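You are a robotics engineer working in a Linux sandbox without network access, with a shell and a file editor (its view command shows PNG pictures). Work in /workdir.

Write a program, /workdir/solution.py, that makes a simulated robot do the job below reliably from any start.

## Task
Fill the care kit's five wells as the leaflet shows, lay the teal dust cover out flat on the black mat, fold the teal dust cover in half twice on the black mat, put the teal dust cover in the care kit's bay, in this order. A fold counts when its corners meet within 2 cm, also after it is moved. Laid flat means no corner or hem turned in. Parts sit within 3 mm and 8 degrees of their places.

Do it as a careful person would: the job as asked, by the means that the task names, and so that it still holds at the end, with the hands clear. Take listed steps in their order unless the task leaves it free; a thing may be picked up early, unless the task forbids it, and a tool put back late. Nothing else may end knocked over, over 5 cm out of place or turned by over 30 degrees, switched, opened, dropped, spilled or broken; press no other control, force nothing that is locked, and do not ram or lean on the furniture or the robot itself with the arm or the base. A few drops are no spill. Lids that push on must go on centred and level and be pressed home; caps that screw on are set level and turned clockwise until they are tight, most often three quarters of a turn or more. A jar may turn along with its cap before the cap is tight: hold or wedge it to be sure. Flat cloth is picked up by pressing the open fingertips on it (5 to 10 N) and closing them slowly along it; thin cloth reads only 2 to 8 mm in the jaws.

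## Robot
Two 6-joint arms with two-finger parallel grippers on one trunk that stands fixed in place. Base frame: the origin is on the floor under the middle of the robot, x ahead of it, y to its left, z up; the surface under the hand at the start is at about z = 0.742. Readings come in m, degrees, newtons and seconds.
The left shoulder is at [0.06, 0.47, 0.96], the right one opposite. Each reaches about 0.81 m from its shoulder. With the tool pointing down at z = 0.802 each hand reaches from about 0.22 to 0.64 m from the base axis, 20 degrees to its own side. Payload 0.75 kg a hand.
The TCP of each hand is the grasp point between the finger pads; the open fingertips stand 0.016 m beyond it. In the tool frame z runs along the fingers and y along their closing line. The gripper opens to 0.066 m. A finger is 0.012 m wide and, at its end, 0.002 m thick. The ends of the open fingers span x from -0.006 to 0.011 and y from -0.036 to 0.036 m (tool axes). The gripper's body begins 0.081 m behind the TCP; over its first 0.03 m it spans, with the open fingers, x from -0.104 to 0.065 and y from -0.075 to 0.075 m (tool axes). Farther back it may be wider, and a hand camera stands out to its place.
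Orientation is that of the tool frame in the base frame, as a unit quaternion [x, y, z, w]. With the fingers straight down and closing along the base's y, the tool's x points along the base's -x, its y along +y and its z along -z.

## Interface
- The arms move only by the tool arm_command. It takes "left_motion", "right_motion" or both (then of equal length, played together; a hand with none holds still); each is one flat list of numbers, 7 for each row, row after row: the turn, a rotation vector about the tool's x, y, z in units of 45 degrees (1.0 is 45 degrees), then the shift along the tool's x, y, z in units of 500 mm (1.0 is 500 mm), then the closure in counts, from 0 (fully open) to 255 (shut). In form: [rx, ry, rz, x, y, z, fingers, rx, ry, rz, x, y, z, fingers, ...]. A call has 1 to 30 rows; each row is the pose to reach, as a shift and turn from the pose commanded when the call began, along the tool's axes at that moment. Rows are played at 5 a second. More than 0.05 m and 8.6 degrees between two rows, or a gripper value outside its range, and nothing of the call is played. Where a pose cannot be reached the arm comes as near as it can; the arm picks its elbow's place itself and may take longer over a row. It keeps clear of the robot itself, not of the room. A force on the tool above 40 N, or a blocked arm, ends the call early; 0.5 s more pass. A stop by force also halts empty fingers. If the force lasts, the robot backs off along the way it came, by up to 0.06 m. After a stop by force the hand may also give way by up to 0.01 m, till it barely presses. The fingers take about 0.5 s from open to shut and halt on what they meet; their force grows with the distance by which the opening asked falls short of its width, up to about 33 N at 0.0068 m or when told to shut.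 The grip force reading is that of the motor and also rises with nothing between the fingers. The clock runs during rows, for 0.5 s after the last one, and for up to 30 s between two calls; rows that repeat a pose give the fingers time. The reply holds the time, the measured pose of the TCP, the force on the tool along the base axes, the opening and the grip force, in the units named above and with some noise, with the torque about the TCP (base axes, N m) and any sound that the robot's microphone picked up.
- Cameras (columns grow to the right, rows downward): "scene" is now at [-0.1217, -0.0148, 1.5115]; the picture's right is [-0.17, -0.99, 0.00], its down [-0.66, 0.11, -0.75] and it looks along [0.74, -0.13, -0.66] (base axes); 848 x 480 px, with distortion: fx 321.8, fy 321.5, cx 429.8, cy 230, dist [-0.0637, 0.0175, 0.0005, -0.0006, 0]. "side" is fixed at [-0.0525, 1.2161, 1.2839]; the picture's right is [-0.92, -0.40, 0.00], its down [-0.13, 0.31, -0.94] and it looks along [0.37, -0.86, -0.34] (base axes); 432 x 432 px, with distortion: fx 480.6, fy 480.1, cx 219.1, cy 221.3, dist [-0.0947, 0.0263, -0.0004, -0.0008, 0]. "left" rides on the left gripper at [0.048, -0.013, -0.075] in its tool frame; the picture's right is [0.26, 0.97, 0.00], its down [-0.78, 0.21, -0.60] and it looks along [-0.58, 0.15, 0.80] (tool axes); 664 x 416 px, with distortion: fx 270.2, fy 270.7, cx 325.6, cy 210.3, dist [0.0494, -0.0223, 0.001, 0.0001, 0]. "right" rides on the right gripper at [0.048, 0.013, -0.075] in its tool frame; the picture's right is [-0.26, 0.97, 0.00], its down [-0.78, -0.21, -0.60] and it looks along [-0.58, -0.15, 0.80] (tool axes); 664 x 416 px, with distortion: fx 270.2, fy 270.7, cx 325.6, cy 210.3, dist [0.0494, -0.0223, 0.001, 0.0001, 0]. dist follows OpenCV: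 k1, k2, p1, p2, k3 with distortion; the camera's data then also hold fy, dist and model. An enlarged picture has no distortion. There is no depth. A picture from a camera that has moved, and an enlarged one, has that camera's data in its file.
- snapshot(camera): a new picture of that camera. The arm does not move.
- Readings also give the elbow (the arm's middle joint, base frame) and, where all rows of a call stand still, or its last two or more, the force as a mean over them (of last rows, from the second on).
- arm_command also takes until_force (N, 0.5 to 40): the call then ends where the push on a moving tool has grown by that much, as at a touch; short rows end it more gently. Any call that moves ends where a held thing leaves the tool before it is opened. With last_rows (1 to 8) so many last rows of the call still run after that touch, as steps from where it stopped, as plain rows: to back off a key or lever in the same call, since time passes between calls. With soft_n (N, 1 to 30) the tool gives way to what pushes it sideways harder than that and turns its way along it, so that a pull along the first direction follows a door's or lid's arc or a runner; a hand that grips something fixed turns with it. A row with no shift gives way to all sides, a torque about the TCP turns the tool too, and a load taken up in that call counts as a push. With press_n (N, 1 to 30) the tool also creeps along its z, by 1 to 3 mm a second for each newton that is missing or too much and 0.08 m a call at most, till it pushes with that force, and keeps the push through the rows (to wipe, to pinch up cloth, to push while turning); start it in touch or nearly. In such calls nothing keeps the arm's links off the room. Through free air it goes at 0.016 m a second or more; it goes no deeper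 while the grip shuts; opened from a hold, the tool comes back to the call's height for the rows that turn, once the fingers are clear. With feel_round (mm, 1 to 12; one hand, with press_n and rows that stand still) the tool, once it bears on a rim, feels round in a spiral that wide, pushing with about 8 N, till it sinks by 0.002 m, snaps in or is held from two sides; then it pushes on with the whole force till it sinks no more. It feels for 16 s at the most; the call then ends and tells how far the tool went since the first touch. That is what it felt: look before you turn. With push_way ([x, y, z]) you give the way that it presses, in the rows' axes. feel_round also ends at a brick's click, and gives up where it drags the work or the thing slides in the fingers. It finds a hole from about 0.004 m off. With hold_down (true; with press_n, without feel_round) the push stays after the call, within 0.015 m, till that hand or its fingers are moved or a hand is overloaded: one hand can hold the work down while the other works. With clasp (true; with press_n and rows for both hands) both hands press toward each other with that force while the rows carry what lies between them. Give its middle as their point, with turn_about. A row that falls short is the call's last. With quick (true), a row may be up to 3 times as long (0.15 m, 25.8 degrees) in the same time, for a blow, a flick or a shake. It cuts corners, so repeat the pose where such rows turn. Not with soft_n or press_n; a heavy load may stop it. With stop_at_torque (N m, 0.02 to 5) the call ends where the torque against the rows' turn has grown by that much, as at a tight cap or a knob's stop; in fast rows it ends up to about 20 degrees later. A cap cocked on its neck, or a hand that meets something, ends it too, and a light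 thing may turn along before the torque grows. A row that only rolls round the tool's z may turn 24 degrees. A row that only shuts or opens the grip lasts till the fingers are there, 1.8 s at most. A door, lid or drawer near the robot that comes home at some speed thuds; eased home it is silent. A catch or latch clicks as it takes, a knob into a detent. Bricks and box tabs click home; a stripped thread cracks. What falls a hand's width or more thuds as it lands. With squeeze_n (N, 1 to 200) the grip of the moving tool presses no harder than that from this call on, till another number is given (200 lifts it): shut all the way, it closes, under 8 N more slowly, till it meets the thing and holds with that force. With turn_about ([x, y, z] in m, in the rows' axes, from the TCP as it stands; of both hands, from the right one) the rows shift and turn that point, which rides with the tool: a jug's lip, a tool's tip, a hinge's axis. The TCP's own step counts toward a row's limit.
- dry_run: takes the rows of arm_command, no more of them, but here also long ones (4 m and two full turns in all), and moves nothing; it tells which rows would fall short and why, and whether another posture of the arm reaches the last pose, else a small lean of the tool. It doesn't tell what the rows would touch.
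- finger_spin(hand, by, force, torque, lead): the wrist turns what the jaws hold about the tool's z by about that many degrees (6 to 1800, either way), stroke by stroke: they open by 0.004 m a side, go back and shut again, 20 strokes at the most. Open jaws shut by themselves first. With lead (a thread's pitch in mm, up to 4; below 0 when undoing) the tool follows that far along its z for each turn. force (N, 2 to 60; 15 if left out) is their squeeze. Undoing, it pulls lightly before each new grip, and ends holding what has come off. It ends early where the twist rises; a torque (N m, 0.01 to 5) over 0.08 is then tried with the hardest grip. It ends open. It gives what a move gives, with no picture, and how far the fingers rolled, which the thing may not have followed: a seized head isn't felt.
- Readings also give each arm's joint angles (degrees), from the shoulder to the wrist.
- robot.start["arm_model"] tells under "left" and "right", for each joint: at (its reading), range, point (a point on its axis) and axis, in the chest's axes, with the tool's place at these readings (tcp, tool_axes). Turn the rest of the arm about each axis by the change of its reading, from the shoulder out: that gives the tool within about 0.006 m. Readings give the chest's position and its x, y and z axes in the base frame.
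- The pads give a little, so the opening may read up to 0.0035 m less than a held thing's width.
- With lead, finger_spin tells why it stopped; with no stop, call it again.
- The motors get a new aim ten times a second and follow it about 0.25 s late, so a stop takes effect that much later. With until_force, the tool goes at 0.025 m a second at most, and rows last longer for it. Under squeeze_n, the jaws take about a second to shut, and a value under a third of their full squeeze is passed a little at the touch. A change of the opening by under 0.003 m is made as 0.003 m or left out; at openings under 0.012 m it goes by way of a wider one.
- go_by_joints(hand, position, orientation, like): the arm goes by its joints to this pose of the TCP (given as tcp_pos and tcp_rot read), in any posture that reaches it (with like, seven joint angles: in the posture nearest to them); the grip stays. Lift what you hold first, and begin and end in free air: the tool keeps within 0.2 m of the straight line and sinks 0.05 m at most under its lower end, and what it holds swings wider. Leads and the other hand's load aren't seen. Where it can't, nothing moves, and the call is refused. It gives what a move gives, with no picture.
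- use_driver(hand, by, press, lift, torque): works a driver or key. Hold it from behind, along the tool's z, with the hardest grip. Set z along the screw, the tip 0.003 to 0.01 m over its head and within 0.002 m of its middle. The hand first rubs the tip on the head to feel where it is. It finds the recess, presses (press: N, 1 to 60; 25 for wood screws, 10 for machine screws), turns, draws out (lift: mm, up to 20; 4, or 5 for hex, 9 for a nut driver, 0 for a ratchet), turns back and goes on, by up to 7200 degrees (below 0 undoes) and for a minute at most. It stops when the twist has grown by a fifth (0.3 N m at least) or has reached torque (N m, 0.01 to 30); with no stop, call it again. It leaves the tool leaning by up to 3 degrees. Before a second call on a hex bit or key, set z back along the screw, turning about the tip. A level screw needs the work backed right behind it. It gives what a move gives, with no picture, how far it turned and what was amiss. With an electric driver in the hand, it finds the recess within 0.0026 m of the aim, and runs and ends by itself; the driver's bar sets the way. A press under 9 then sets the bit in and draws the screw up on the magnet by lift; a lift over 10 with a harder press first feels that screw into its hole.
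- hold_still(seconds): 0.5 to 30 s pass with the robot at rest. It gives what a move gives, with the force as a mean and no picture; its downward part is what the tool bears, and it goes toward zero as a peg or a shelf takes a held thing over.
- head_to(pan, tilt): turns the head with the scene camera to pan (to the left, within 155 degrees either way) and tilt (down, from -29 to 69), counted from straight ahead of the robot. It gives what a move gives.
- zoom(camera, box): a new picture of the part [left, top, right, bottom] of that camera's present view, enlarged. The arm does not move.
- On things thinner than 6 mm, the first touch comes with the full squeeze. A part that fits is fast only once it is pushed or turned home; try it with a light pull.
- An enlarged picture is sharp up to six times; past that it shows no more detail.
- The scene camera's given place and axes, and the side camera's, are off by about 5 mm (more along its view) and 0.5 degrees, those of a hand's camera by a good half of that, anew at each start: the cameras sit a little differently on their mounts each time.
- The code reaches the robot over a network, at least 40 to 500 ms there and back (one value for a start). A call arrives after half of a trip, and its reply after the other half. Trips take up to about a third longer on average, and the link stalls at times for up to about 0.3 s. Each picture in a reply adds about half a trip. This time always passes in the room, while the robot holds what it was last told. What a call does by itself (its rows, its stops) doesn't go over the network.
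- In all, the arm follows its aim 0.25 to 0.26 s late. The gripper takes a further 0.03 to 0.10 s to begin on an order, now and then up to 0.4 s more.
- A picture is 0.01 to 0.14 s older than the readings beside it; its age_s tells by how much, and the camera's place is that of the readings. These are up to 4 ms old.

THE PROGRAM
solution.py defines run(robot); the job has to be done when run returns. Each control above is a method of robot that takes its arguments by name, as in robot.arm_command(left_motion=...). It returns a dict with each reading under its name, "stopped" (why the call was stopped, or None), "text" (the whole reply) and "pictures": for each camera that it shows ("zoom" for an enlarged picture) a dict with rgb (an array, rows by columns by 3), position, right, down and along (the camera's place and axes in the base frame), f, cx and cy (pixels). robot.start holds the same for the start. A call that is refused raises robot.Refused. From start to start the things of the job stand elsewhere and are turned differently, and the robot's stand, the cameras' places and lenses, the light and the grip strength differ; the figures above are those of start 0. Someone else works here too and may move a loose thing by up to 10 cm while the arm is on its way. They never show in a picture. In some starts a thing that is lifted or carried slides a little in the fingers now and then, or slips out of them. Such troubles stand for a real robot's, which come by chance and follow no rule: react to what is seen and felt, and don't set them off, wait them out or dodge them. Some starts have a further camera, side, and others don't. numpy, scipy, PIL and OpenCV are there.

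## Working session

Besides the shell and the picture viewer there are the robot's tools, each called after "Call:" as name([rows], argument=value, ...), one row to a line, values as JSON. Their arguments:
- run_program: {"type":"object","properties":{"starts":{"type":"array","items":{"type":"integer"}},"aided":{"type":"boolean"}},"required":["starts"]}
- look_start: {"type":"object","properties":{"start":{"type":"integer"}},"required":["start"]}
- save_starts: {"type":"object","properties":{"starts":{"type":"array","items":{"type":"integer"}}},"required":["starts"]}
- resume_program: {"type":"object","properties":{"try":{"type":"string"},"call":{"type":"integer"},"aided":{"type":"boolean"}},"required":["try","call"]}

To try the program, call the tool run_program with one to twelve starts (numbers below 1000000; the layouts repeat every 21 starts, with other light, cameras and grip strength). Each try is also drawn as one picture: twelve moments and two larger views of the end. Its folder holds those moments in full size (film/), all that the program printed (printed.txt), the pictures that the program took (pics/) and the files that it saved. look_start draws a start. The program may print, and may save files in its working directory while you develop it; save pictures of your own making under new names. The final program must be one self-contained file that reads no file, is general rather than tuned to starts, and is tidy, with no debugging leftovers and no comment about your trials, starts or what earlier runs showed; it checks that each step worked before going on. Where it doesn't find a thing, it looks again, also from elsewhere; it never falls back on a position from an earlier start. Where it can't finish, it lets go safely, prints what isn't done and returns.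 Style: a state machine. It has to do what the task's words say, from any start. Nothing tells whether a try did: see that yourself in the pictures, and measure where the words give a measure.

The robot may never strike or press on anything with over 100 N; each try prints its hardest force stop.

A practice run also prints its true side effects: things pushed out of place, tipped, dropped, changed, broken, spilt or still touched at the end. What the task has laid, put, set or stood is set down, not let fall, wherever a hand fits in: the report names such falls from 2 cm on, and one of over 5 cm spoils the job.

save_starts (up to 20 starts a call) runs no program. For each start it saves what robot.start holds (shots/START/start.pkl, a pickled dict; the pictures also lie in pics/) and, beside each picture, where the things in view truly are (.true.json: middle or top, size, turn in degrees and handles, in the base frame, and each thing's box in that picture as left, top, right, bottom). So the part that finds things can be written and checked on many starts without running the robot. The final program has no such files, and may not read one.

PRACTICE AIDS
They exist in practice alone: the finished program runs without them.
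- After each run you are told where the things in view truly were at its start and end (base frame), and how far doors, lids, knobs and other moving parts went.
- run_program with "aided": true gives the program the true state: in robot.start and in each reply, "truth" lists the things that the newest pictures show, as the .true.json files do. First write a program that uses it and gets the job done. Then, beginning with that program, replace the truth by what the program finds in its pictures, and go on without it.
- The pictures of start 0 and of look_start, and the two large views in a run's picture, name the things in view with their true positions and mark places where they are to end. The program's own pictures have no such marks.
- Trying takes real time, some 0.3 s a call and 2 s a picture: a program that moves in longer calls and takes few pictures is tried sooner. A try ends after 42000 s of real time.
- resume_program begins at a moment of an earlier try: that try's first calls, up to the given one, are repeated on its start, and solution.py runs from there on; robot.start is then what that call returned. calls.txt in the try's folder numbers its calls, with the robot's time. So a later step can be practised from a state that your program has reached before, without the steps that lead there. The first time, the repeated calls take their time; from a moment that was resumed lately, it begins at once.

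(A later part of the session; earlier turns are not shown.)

```bash
cd /workdir/dev; cat exp63.py; echo ------; cat devkit.py; echo ------; cat hooksm.py; echo -----; cat exp60.py; echo ----; cat t8.py
```

```text
Job.tidy=lambda job:None
OFF=LEAD=0
def trail_path(self, plan):
    side=SIDE[self.far]; beta=side*math.degrees(math.atan(OFF/.11))
    end, start, out, paths = self.kit.bay + SPINE_IN_BAY+[side*OFF,0], plan.shut(), way(self.spine_way()+beta), []
    shares = np.linspace(0, 1, 25)[:, None]
    for swerve in np.arange(-.1, 0.25, 0.01):
        knots = start, start + 0.09 * out, end + [swerve, 0.5 * (start[1] - end[1])], end
        spots = sum(math.comb(3, k) * shares ** k * (1 - shares) ** (3 - k) * knot for k, knot in enumerate(knots))
        tail, turns = start - TRAIL * out, []
        for spot in spots:
            tail = spot - TRAIL * unit(spot - tail)
            turns.append(wrap(heading(spot - tail) - heading(out)))
        paths.append((abs(wrap(heading(out) + turns[-1] + 95-beta)), swerve, spots, turns))
    *_, spots, turns = min(paths)
    print("F swerve", _)
    turns = np.array(turns) * wrap(-90 +beta- heading(out)) / turns[-1]-LEAD*np.interp(shares[:,0],[0,.15,.8,1],[0,1,1,0])
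    heights = np.minimum(np.interp(spots[:, 1] - self.kit.bay[1], *INTO_BAY), 0.02 + 0.8 * length(spots - start))
    return [leaned(self.rig["right"], at(spot, MAT_Z + height),
                   rot([math.radians(BAY_LEAN) * max(0.0, 2 * share - 1), 0, 0])
                   @ attitude(plan.azimuth + turn, plan.tilt * max(0.0, 1 - 2 * share)), 0.58)
            for spot, height, turn, share in zip(spots, heights, turns, shares[:, 0])]
Job.trail_path=trail_path
Job.squaring=lambda s,e:0.
def run(robot):
    global JOB,INTO_BAY,OFF,LEAD
    spy,job,rig=quick_setup(robot); JOB=job; PICS.clear(); k=variant('e63_%.4f'%job.mat.centre[0])
    OFF,LEAD=((0,25),(.035,0),(.055,0),(0,-25))[k]
    INTO_BAY=(-.096,-.085,-.06,.16,.22),(.016,.04,.06,.06,.025)
    job.spine.point=job.spine.point+OFF*SIDE[job.far]*normal_of(way(job.spine_way()))
    print('F VARIANT',OFF,LEAD)
    drive(job,'stow',1e9,('inspect','unfold','leave_cloth'))
------

# ================= DEV
import pickle, time, os, json, io, glob
np.set_printoptions(precision=4,suppress=True,linewidth=200)
class Spy:
    def __init__(s,robot): s._r=robot; s.start=robot.start; s.Refused=robot.Refused; s.n=0; s.truth=robot.start.get('truth'); s.t=robot.start.get('t',0); s.last=robot.start
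    def __getattr__(s,k):
        f=getattr(s._r,k)
        def g(**kw):
            s.n+=1; r=f(**kw)
            if r.get('truth'): s.truth=r['truth']
            if 't' in r: s.t=r['t']; s.last=r
            if r.get('stopped'): print('   [stopped]',s.n,r['stopped'])
            for line in str(r.get('text','')).split('\n'):
                if 'out of reach' in line and k!='dry_run': print('   [reply]',s.n,line[:200])
            for key in r:
                if 'short' in key or 'sound' in key or 'hear' in key: print('   [reply]',s.n,key,r[key])
            return r
        return g
    def thing(s,n):
        for t in s.truth or []:
            if n in t['name']: return t
LOG=[]
def keep(job,cam,tag,**kw):
    d=dict(cam.__dict__); d.update(tag=tag,n=job.rig.robot.n,truth=job.rig.robot.truth,poses={h:(*job.rig[h].pose,job.rig[h].opening) for h in HANDS},**kw)
    d['rgb']=cv2.imencode('.jpg',cam.rgb[...,::-1],[cv2.IMWRITE_JPEG_QUALITY,96,cv2.IMWRITE_JPEG_SAMPLING_FACTOR,cv2.IMWRITE_JPEG_SAMPLING_FACTOR_444])[1]
    with open('log.pkl','ab') as f: pickle.dump(d,f)
    return cam
def start_key(robot):
    s=robot.start['pictures']['scene']; return '%.1f_%.1f_%.1f'%(s['f'],s['cx'],s['cy'])
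def ckpt(job,**kw):
    rig=job.rig; spy=rig.robot; rig.robot=None; head=rig.head
    if head is not None: rig.head=copy.copy(head); rig.head.rgb=None
    with open('ckpt_%d.pkl'%spy.n,'wb') as f: pickle.dump(dict(key=np.r_[spy.t,spy.last['left_tcp_pos'],spy.last['right_tcp_pos']],n=spy.n,blob=dumps(job),kw=kw),f)
    rig.robot=spy; rig.head=head
class _P(pickle.Pickler):
    def persistent_id(s,o):
        if isinstance(o,type) and globals().get(o.__name__) is o and o.__module__==Job.__module__: return o.__name__
class _U(pickle.Unpickler):
    def persistent_load(s,n): return globals()[n]
def dumps(o):
    b=io.BytesIO(); _P(b,protocol=2).dump(o); return b.getvalue()
def loads(b): return _U(io.BytesIO(b)).load()
def resumed(robot):
    st=robot.start; key=np.r_[st['t'],st['left_tcp_pos'],st['right_tcp_pos']]; best=None
    for fn in glob.glob('/workdir/runs/*/ckpt_*.pkl'):
        d=pickle.load(open(fn,'rb')); e=abs(d['key']-key)@np.r_[.01,np.ones(6)]
        if best is None or e<best[0]: best=e,fn,d
    print('resumed from',best[:2]); job=loads(best[2]['blob']); spy=Spy(robot); spy.n=best[2]['n']; job.rig.robot=spy; job.rig.note(dict(st,stopped=None)); job.kw=best[2]['kw']
    return spy,job,job.rig
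def use_cal(job,fn):
    d=pickle.load(open(fn,'rb')); rig=job.rig
    for h in HANDS: rig[h].fit=d[h]
    job.mat=Mat(*d['mat']); rig.head_turn,rig.head_shift=d['head']; rig.look('scene')
def quick_setup(robot):
    if robot.start['t']>0: return resumed(robot)
    spy=Spy(robot); job=Job(spy); rig=job.rig; fn='/workdir/dev/cache/cal_%s.pkl'%start_key(robot)
    job.survey()
    if os.path.exists(fn): use_cal(job,fn)
    else:
        job.calibrate(); d={h:rig[h].fit for h in HANDS}; d['mat']=(job.mat.centre,job.mat.turn); d['head']=(rig.head_turn,rig.head_shift)
        pickle.dump(d,open('cal_%s.pkl'%start_key(robot),'wb'))
    return spy,job,rig
def dev_blocks(job):
    c=job.mat.centre; job.kit=Kit([.3285,c[1]-.395],0)
    return [job.kit.block]+[block_of(ITEMS[k],job.kit.seat(k)) for k in range(5)]+(find_leaflet(job.rig.head,job.mat) or [Block(c+[.33,0.03],.85,half=(.1,.25)),Block(c+[.37,0.03],1.01,half=(.08,.25))])
def gaps(job,tag):
    t=job.rig.robot.thing('cover')
    if t is None: return print(tag,'no truth')
    C=np.array(t['own_corners']); D=length(C[:,None]-C[None]); P=length(C[:,None,:2]-C[None,:,:2])
    print('G %-9s n%d t%.0f top %.3f rel %s max %.0f plan %.0f sides %s w %s'%(tag,job.rig.robot.n,job.rig.robot.t,t['top_z'],np.round((C-np.r_[C[:,:2].mean(0),MAT_Z])*1e3).astype(int).tolist(),D.max()*1e3,P.max()*1e3,np.round(length(C-np.roll(C,-1,0))*1e3).astype(int),[round(job.rig[h].opening*1e3,1) for h in HANDS]))
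def mine(job):
    """true corners in the program's frame"""
    C=own(job.rig.robot); c=job.mat.centre[1]; c=min((.12,.07,-.08,-.18),key=lambda v:abs(v-c)); return np.c_[job.mat.place(C[:,:2]-[.48,c]),C[:,2]]
def frame(job,tag,origin=None,bay=False):
    if job.rig.robot.thing('cover') is None or job.along is None or tag in('ridge','hanging'): return
    C=mine(job); F=np.array([job.along,job.out]) if not(bay or tag=='laid') else np.array([[0,1],[-SIDE[job.turner],0]])
    o=C[:,:2].mean(0) if origin is None else origin[:2]; R=np.c_[(C[:,:2]-o)@F.T,C[:,2]-MAT_Z]*1e3
    if tag=='strip':
        i=int(np.argmin(C[:,0])); job.order=[i,i^1,3-(i^1),3-i]
    R=R[getattr(job,'order',[0,1,2,3])]; print('F %-8s'%tag,R.round().astype(int).tolist(),'w',[round(job.rig[h].opening*1e3,1) for h in HANDS])
def own(spy): return np.array(spy.thing('cover')['own_corners'])
def status(rig,h,goal=None,tag=''):
    a=rig[h]; p,R=a.pose
    print('%s n%d t%.1f %s tip'%(tag,rig.robot.n,rig.robot.t,h[0]),a.tip,'' if goal is None else 'err %s %s dq %s'%(((p-goal[0])*1e3).round(1),np.degrees(rotvec(R@goal[1].T)).round(1),np.degrees(a.q-a.solve(*goal,a.q)).round(2)),'F',a.force,'w',a.opening,lean(rig,h))

import builtins
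def print(*a,**k):
    with open('out.txt','a') as f: builtins.print(*a,**k,file=f)
def cover(spy):
    t=spy.thing('cover')
    return None if t is None else 'open %.2f top %.3f corners %s'%(t['lies_open'],t['top_z'],t['own_corners'])
def variant(tag):
    for k in range(100):
        try: os.mkdir('/workdir/dev/cache/var_%s_%d'%(tag,k)); return k
        except FileExistsError: pass
def lean(rig,h): R=rig[h].pose[1]; return 'bank %.2f tilt %.2f'%(np.degrees(np.arcsin(R[2,1])),np.degrees(np.arcsin(R[2,0])))
def corners_txt(spy):
    t=spy.thing('cover')
    if t is None: return None
    C=np.array(t['own_corners']); return 'open %.2f top %.3f %s sides %s diag %s'%(t['lies_open'],t['top_z'],C.tolist(),length(C-np.roll(C,-1,0)).round(3),length(C[:2]-C[2:]).round(3))
PICS={'hover':False,'down':False,'lift':True}
def item_truth(spy,k):
    t=spy.thing(('tub','bottle','tap tube','gun','vial')[k] if k else 'grease tub'); return t and (t['centre'],t['tilt'])
def in_hand(job):
    t=item_truth(job.rig.robot,job.number); l=job.load
    return t and 'true-believed %s tilt %s believed %.1f'%(((np.array(t[0])-middle_of(l.item,l.place))*1e3).round(0),t[1],np.degrees(np.arccos(min(1,l.place.axis[2]))))
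def hook(kind,*a):
    if kind=='kit': job,cam,sh=a; keep(job,cam,'kit'); print('  kit',job.kit.centre,round(job.kit.turn,2),sh.round(2),'true bay',(job.rig.robot.thing('bay') or {}).get('top'))
    elif kind=='left': keep(a[0],a[1],'left')
    elif kind=='seated' and (length(a[2])>.004 or a[3]<.38): job,k,d,sh=a; print('  seated?',k,(d*1e3).round(1),round(sh,2),item_truth(job.rig.robot,k))
    elif kind=='found':
        job,k,f=a
        if job.places[k].axis[2]<.99 or max(x[0] for x in f)<1.5: print('  found',k,[round(x[0],2) for x in f],job.places[k],item_truth(job.rig.robot,k))
    elif kind=='plan': v=a[0].move; print('  PLAN',a[0].number,v.name,'packs' if v.packs else v.goal,'lean %.0f az %.0f > %.0f'%(np.degrees(np.arccos(min(1,-v.take[2,2]))),azimuth_of(v.take),azimuth_of(v.put)))
    elif kind=='grasp': job,cam,p,q,sh=a; keep(job,cam,'grasp%d%s'%(job.number,job.move.name[0])); print('  hover shift',((q.foot-p.foot)*1e3).round(1),'share %.2f'%sh,q.axis,item_truth(job.rig.robot,job.number))
    elif kind=='at': job,pose=a; print('  at err',((job.load.arm.pose[0]-pose[0])*1e3).round(1),'hold',job.load.foot,job.load.axis)
    elif kind=='over': job,cam=a; keep(job,cam,'over%d%s'%(job.number,job.move.name[0]),load=tuple(job.load.place)); print('  over w %.4f'%job.load.arm.opening,in_hand(job))
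    elif kind=='review': l,m,f,sw=a; print('  review match %.2f slide %.1f swing %d'%(m,(f-l.foot)@l.axis*1e3,sw))
    elif kind in('held','home'):
        job=a[0]; cam=a[1]; keep(job,cam,'%s%d%s'%(kind,job.number,job.move.name[0]),load=tuple(job.load.place)); print('  ',kind,in_hand(job))
    elif kind=='astray': rig,h,q=a; print('  ASTRAY',h,np.degrees(rig[h].q-q).round(1))
    elif kind=='wells': job,k,sh=a; print('  wells',((k.seat(job.number).foot-job.kit.seat(job.number).foot)*1e3).round(1),round(k.turn-job.kit.turn,2),sh.round(2))
    elif kind=='lowered': job,p=a; l=job.load; print('  lowered %.3f err'%p.foot[2],((l.place.foot-p.foot)*1e3).round(1),'tilt',np.degrees(l.place.axis[:2]).round(1),'F',l.arm.force,'w',l.arm.opening)
    elif kind=='felt': print('  FELT',in_hand(a[0]))
    elif kind in('hover','down','shut','lift'):
        rig,P=a
        for h,p in P.items():
            if kind=='hover': print('  PINCH',h,'cost %.2f'%p.cost,p.point,'w %.3f az %.0f tilt %.0f'%(p.opening,p.azimuth,p.tilt),p.layers,p.still)
            else: status(rig,h,None,'  '+kind+' off %s'%((rig[h].pose[0]-p.pose(.035*(kind=='lift'),None if kind=='down' else 0)[0])*1e3).round(1))
            if PICS.get(kind): keep(JOB,rig.look(h),kind+h[0])
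    elif kind=='open':
        rig,P=a; print('  opened',corners_txt(rig.robot))
        for h in P: keep(JOB,rig.look(h),kind+h[0])
    elif kind=='see':
        job,cam,tag=a; keep(job,cam,tag); print('SEE',tag,job.rig.robot.n,corners_txt(job.rig.robot),'area',job.cloth and round(job.cloth.area,4))
        if tag in('strip','rough','packet'): gaps(job,tag); print('   rect',job.cloth.rectangle())
    elif kind=='stage': gaps(a[0],a[1]); frame(a[0],a[1])
    elif kind=='note': print('  ',*a)
    elif kind=='eye':
        job,h,tag=a; keep(job,job.rig.look(h),tag,along=job.along,out=job.out,turner=h,mat=(job.mat.centre,job.mat.turn)); frame(job,tag,job.rig[h].tip)
    elif kind=='both':
        job,h,tag=a; tip=job.rig[h].tip; kw=dict(along=job.along,out=job.out,tail=job.tail,turner=h,mat=(job.mat.centre,job.mat.turn))
        keep(job,job.rig.enlarge(np.array([tip+[dx,dy,dz] for dx in(-.08,.08) for dy in(-.1,.1) for dz in(-.02,.03)])),tag+'H',**kw)
        keep(job,job.rig.look(h),tag,**kw); frame(job,tag,tip)
    elif kind=='corner':
        job,cam,tag,near,c=a; keep(job,cam,tag); F=np.array([job.along,job.out]); print('  corner',tag,'-guess',((c-near)@F.T*1e3).round()); frame(job,tag,c)
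    elif kind=='stack':
        job,tag=a; C=mine(job); c=C.mean(0); frame(job,tag,None,tag=='bay')
        if length(C-c).max()<.06:
            keep(job,job.rig.enlarge(at(c[:2]+[[-.08,-.1],[.06,.1],[-.08,.1],[.06,-.1]],MAT_Z)),'stack'+tag)
            if tag=='bay':
                travel(job.rig,{'right':leaned(job.rig['right'],at(c[:2]+[.035,-.03],MAT_Z+.075),attitude(-45))},job.blocks,FULL_OPENING); keep(job,job.rig.look('right'),'close'); job.park()
    elif kind=='jib':
        job,O,ex,ey=a; F=np.array([at(ex,0),at(unit(ey),0),UP]); O=at(O,MAT_Z)
        print('  JIB tip',(F@(job.rig['right'].tip-O)*1e3).round().astype(int),'corners',((own(job.rig.robot)-O)@F.T*1e3).round().astype(int).tolist())
    elif kind=='half':
        job=a[0]; m=(job.rig['left'].tip+job.rig['right'].tip)/2; keep(job,job.rig.enlarge(np.array([m+[dx,dy,dz] for dx in(-.17,.15) for dy in(-.27,.27) for dz in(0,-.1)])),'half'); gaps(job,'half')
    elif kind=='ridge':
        gaps(a[0],'ridge')
    elif kind=='hanging' and not PICS.get('hanging'): gaps(a[0],'hanging')
    elif kind=='hanging':
        job=a[0]; m=(job.rig['left'].tip+job.rig['right'].tip)/2; d=job.rig['left'].tip-m; d=d+unit(d)*.04; keep(job,job.rig.enlarge(np.array([m+d+[0,0,.02],m-d+[0,0,.02],m+d+[-.02,0,-.19],m-d+[-.02,0,-.19]])),'hanging'); gaps(job,'hanging')
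    elif kind=='hung':
        job=a[0]; y=job.mat.centre[1]; keep(job,job.rig.enlarge(np.array([[.205,y-.28,1.02],[.205,y+.28,1.02],[.205,y,.72]])),'hung'); print('HUNG',corners_txt(job.rig.robot),[job.rig[h].opening for h in HANDS])
    elif kind=='laid':
        job=a[0]; C=mine(job); print('LAID',[(np.round((C[np.argmin(length(C-job.rig[h].tip))]-job.rig[h].tip)*[1,SIDE[h],1]*1e3).tolist(),round(job.rig[h].opening*1e3,1)) for h in HANDS])
    elif kind=='folded':
        job,goals=a
        for h in goals: status(job.rig,h,None,'  folded goal %s'%goals[h]); keep(job,job.rig.look(h),'folded'+h[0])
        print('  ',corners_txt(job.rig.robot))
    elif kind=='bay':
        job=a[0]; x,y=job.kit.bay; keep(job,job.rig.enlarge(at([[x-.25,y-.16],[x-.25,y+.16],[x+.2,y-.16],[x+.2,y+.16]],MAT_Z)),'bay'); print('BAY',corners_txt(job.rig.robot)); gaps(job,'bay')
ITEM_STATES=('next_item','search','plan_item','grasp','deliver','set_down','insert','recover_item')
FOLD_STATES=('fold_once','bare_hem','fold_twice','take_spine','stow','tidy')
def drive(job,state,limit,until=()):
    global JOB; JOB=job; spy=job.rig.robot; import traceback; fails=0
    while state and spy.t<limit and state not in until:
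        print('== STATE',state,spy.n,'t %.0f'%spy.t); ckpt(job,state=state)
        try: state=getattr(job,state)()
        except Trouble as e:
            print('SLIP' if isinstance(e,Slip) else 'TROUBLE',e); fails+=1
            state=None if state.startswith('recover') or fails>9 else 'recover_item' if state in ITEM_STATES else 'leave_cloth' if state in FOLD_STATES else 'recover'
        except Exception: print(traceback.format_exc()); break
    print('== END',state,spy.n,spy.t); ckpt(job,state=state); return state
def clear_items(job):
    rig=job.rig; arm=rig['left']; c=job.mat.centre[1]; P=[]
    for k in range(5):
        t=item_truth(rig.robot,k)
        if t and t[0][1]<c+.42: P.append((np.array(t[0][:2]),ITEMS[k].radius))
    path=[]
    for p,r in sorted(P,key=lambda e:-e[0][1]):
        w=ITEMS[0].radius; a=p-[0,r+.018]; b=np.array([np.clip(p[0],.33,.66),c+.45])
        path+=[leaned(arm,at(s,z),attitude(-90,0),.58) for s,z in((a,.87),(a,.752),(b,.752),(b-[0,.02],.87))]
    if not path: return
    try:
        travel(rig,{'left':path[0]},job.blocks,.006)
        for i in range(0,len(path),4):
            if not rig.move({'left':path[i:i+4]},.22): rig.move({'left':[lifted(arm,arm.pose,.9)]})
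    except Trouble as e: print('clear',e)
    job.park()
------
_hook=hook
def hook(*a):
    try: hook1(*a)
    except Trouble as e: print('hook',e)
    except Exception:
        import traceback; print(traceback.format_exc())
def seen(job): return job.rig.robot.thing('cover') is not None
def four(job):
    """near-left(top), far-left(bottom), near-right, far-right"""
    return mine(job)[job.order]
def I(a): return (np.asarray(a)*1e3).round().astype(int).tolist()
def ws(job): return [round(job.rig[h].opening*1e3,1) for h in (job.far,OTHER[job.far])]
def ctx(job): return dict(far=getattr(job,'far',None),mat=(job.mat.centre,job.mat.turn),C=four(job) if seen(job) and hasattr(job,'order') else None)
def around(p,dx,dy,zs): return np.array([[p[0]+a,p[1]+b,z] for a in(-dx,dx) for b in(-dy,dy) for z in zs])
def ridge_frame(job):
    rig=job.rig
    if job.second:
        H,O=rig[OTHER[job.far]].tip,rig[job.far].tip; e=unit((H-O)[:2]); return H,e,-normal_of(e)
    L,R=rig['left'].tip,rig['right'].tip; e=unit((L-R)[:2]); return (L+R)/2,e,-normal_of(e)
def hook1(kind,*a):
    job=JOB; rig=job.rig
    if kind=='flat':
        C=mine(job); job.order=[int(np.argmax(C[:,:2]@v)) for v in ((-1,1),(1,1),(-1,-1),(1,-1))]; job.second=False; C=four(job)
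        print('F flat z',I(C[:,2]-MAT_Z),'sides',I(length(C[[0,2,0,1]]-C[[1,3,2,3]])))
    elif kind in('ridge','pairs'):
        tag=a[1]+('2' if job.second and a[1][-1]!='2' else ''); m=(rig['left'].tip+rig['right'].tip)/2
        if tag=='ridge': keep(job,rig.enlarge(around(m,.17,.25,(MAT_Z,m[2]))),tag,**ctx(job))
        elif tag in('half','hanging'): return
        elif tag=='laid': rig.look('scene')
        elif tag=='hanging2': keep(job,rig.enlarge(around(m,.04,.13,(m[2]+.02,m[2]-.25))),tag,**ctx(job))
        elif tag=='laid2': rig.look('scene')
        else:
            keep(job,rig.enlarge(around(m,.12,.25,(MAT_Z,m[2]))),tag,**ctx(job))
        o,e,n=ridge_frame(job); C=four(job)
        print('F %-8s'%tag,'ridge-wise',I((C[:,:2]-o[:2])@e),'cross',I((C[:,:2]-o[:2])@n),'z',I(C[:,2]-MAT_Z),ws(job))
    elif kind=='strip':
        _,along,out,P=a; job.second=True; C=four(job); job.frame=(P[1],out,along)
        print('F strip    out',I((C[:,:2]-P[1])@out),'along',I((C[:,:2]-P[1])@along),'z',I(C[:,2]-MAT_Z),'width',I((P[1]-P[0])@out),'skew',I((P[1]-P[0])@along),P[0].round(3))
    elif kind=='bared':
        o,out,along=job.frame; keep(job,a[1],'bared',**ctx(job)); C=four(job)
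        print('F bared    out',I((C[:,:2]-o)@out),'along',I((C[:,:2]-o)@along),'bare',I(list(a[2].values())))
    elif kind=='spine':
        if a[1]=='down': pass
        else: print('F spine    w %.1f'%(rig['right'].opening*1e3),'tip',I(rig['right'].tip-at(job.spine.point,MAT_Z)))
    elif kind=='undrawn':
        o,out,along=job.frame; keep(job,rig.enlarge(around(o-.06*out,.1,.22,(MAT_Z,))),'undrawn',**ctx(job)); C=four(job)
        print('F undrawn  out',I((C[:,:2]-o)@out),'along',I((C[:,:2]-o)@along))
    elif kind=='tent':
        P=a[1]; h=OTHER[job.far]; o,out,along=job.frame
        keep(job,rig.enlarge(around(o-.06*out,.09,.08,(MAT_Z,MAT_Z+.02))),'tent',**ctx(job)); C=four(job)
        print('F tent     out',I((C[:,:2]-o)@out),'along',I((C[:,:2]-o)@along),ws(job))
    elif kind in('hover','down','shut','lift','astride','opened','over'):
        _,P=a
        if getattr(job,'second',0) and 0:
            for h,p in P.items():
                tag=kind+('O' if h==job.far else 'H'); (kind=='shut' and h!=job.far) and keep(job,rig.look(h),tag,**ctx(job))
                if kind!='hover': print('   ',tag,'off',I(rig[h].pose[0]-p.pose(.035*(kind=='lift'),None if kind=='down' else 0)[0]),'w %.1f'%(rig[h].opening*1e3),lean(rig,h))
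    elif kind=='stack':
        tag=a[1]; job.second=False
        if tag in('laid','handed','regripped'): rig.look('scene')
        if tag=='half': keep(job,rig.enlarge(around(rig['right'].tip+[0,.08,0],.14,.16,(MAT_Z,.87))),tag,**ctx(job))
        if tag in('mat',): m=at(job.spine.point-.09*way(job.spine_way()),MAT_Z); keep(job,rig.enlarge(around(m,.15,.15,(MAT_Z,))),tag,**ctx(job))
        C=four(job); c=C.mean(0); gap=length(C[:,None]-C[None]).max(); plan=length(C[:,None,:2]-C[None,:,:2]).max()
        e=way(job.spine_way() if tag not in('laid','bay','half','tidy') else -90); R=C-at(c,MAT_Z); R=np.c_[R[:,:2]@e,R[:,:2]@normal_of(e),R[:,2]]
        print('F %-8s'%tag,I(R),'GAP %.0f plan %.0f top %.0f'%(gap*1e3,plan*1e3,(rig.robot.thing('cover')['top_z']-MAT_Z)*1e3),'' if tag not in('laid','bay') else 'from bay %s'%I(c[:2]-job.kit.bay))
        if gap<.08 and tag in('mat','bay'): keep(job,rig.enlarge(around(c,.06,.09,(MAT_Z,))),'stack'+tag,**ctx(job))
    elif kind=='close':
        keep(job,a[1],'wide',bay=job.kit.bay,**ctx(job)); keep(job,a[2],'close',bay=job.kit.bay,**ctx(job))
    elif kind=='ends':
        _,hem,out=a; C=four(job)
        for sgn in(-1,1):
            spot=hem+sgn*.19*normal_of(out); cam=rig.enlarge(at([spot+p*normal_of(out)+q*out for p in(-.06,.06) for q in(-.06,.04)],MAT_Z)); keep(job,cam,'end',hem=hem,out=out,sgn=sgn,**ctx(job))
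            print('F end',sgn,I([hem_band(cam,hem+sgn*d*normal_of(out),out)[1] for d in(.16,.19)]))
    elif kind=='stroke':
        _,S,tag=a
        for n,s in S.items():
            if tag=='down': print('  STROKE',n,s.corner,'out %.0f az %.0f tilt %d steep %.0f'%(heading(s.out),s.azimuth,s.tilt,np.degrees(s.steepest)))
            if tag in('over','down'): keep(job,rig.look(n),'scoop'+tag)
            if tag=='shut': keep(job,rig.look(n),'scoop'); print('    shut tip',I(rig[n].tip-at(s.pin,MAT_Z)),'w %.1f'%(rig[n].opening*1e3))
    elif kind=='see':
        _,cam,tag=a; keep(job,cam,tag,**ctx(job)); print('SEE',tag,rig.robot.n,corners_txt(rig.robot),'area',job.cloth and round(job.cloth.area,4))
        if tag in('packet','strip'): print('   rect',job.cloth.rectangle())
        if tag=='inspect': job.second=False
    else: _hook(kind,*a)
-----
_flat=Job.lies_flat
Job.lies_flat=lambda self,cloth,slack: cloth.area>.975*CLOTH.prod() and (_flat(self,cloth,.022) or self.ironed)
def tidy(job):
    k=0 if job.far=='left' else 2
    for i in range(4):
        cam,outs=job.see_corner()
        if i: hook('stack',job,'tidy')
        C=four(job); rest=np.delete(C,k,0)[:,:2]; d=(rest.max(0)+rest.min(0))/2-C[k,:2]
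        if length(d)>.06 or (length(d)<.004 and i) or i==3: break
        if length(d)<.004: d=np.array([0,.004])
        print('F nudge',I(d)); job.nudge(C[k,:2],outs,d*1.1)
    job.park(); hook('bay',job)
    return 'unfold' if job.rig.robot.t<job.limit else None
Job.tidy=tidy
def run(robot):
    global JOB
    spy,job,rig=quick_setup(robot); JOB=job; PICS.clear()
    job.blocks=dev_blocks(job); clear_items(job); job.limit=spy.t+420; state='inspect'; job.tail=job.mat.centre
    while state and spy.t<job.limit+150:
        print('F CYCLE')
        if drive(job,state,job.limit+150,('fold_once',))!='fold_once': return
        state=drive(job,'fold_once',job.limit+450,('inspect','unfold','leave_cloth'))
        job.second=False
----
import sys,glob,view,cv2,numpy as np
src=''.join(open(f).read() for f in sorted(glob.glob('p[1-7]*.py'))); exec(src)
def hook(*a): pass
def cam_of(e):
    c=Camera.__new__(Camera); c.__dict__.update(e); return c
def entries(runs,pat):
    for r in runs:
        for e in view.load(r,pat):
            if e.get('C') is not None: yield r.split('start')[1],e,cam_of(e)
if __name__=='__main__':
    runs=[d.split('/')[-1] for d in sorted(glob.glob('/workdir/runs/123_*'))]; T=[]; seen=set()
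    for s,e,cam in entries(runs,sys.argv[1]):
        if s in seen: continue
        seen.add(s); C=e['C']; c=C[:,:2].mean(0); g=Grid(c-.06,c+.06,.0004); z=.748
        im=g.view(cam,z); L=g.view(cam,z,dark_lines(cam,teal(cam))); im2=np.repeat((255-255*L)[...,None],3,2).astype(np.uint8); im2[g.view(cam,z,teal(cam).astype(np.uint8))==0]=200
        k=0 if e['far']=='left' else 2
        for i,p in enumerate(C):
            q=g.index(cam.ground(cam.pixel(p),z)); cv2.circle(im2,(int(q[1]),int(q[0])),2,(255,0,0) if i==k else (0,0,255),-1)
        cv2.putText(im,s,(3,13),0,.45,(255,0,0),1); T.append(np.hstack([im,im2])[:300,:600])
    T=[cv2.resize(t,(600,300)) for t in T]
    cv2.imwrite('/workdir/pics/a.png',np.vstack([np.hstack(T[i:i+3]) for i in range(0,12,3)])[...,::-1])
```

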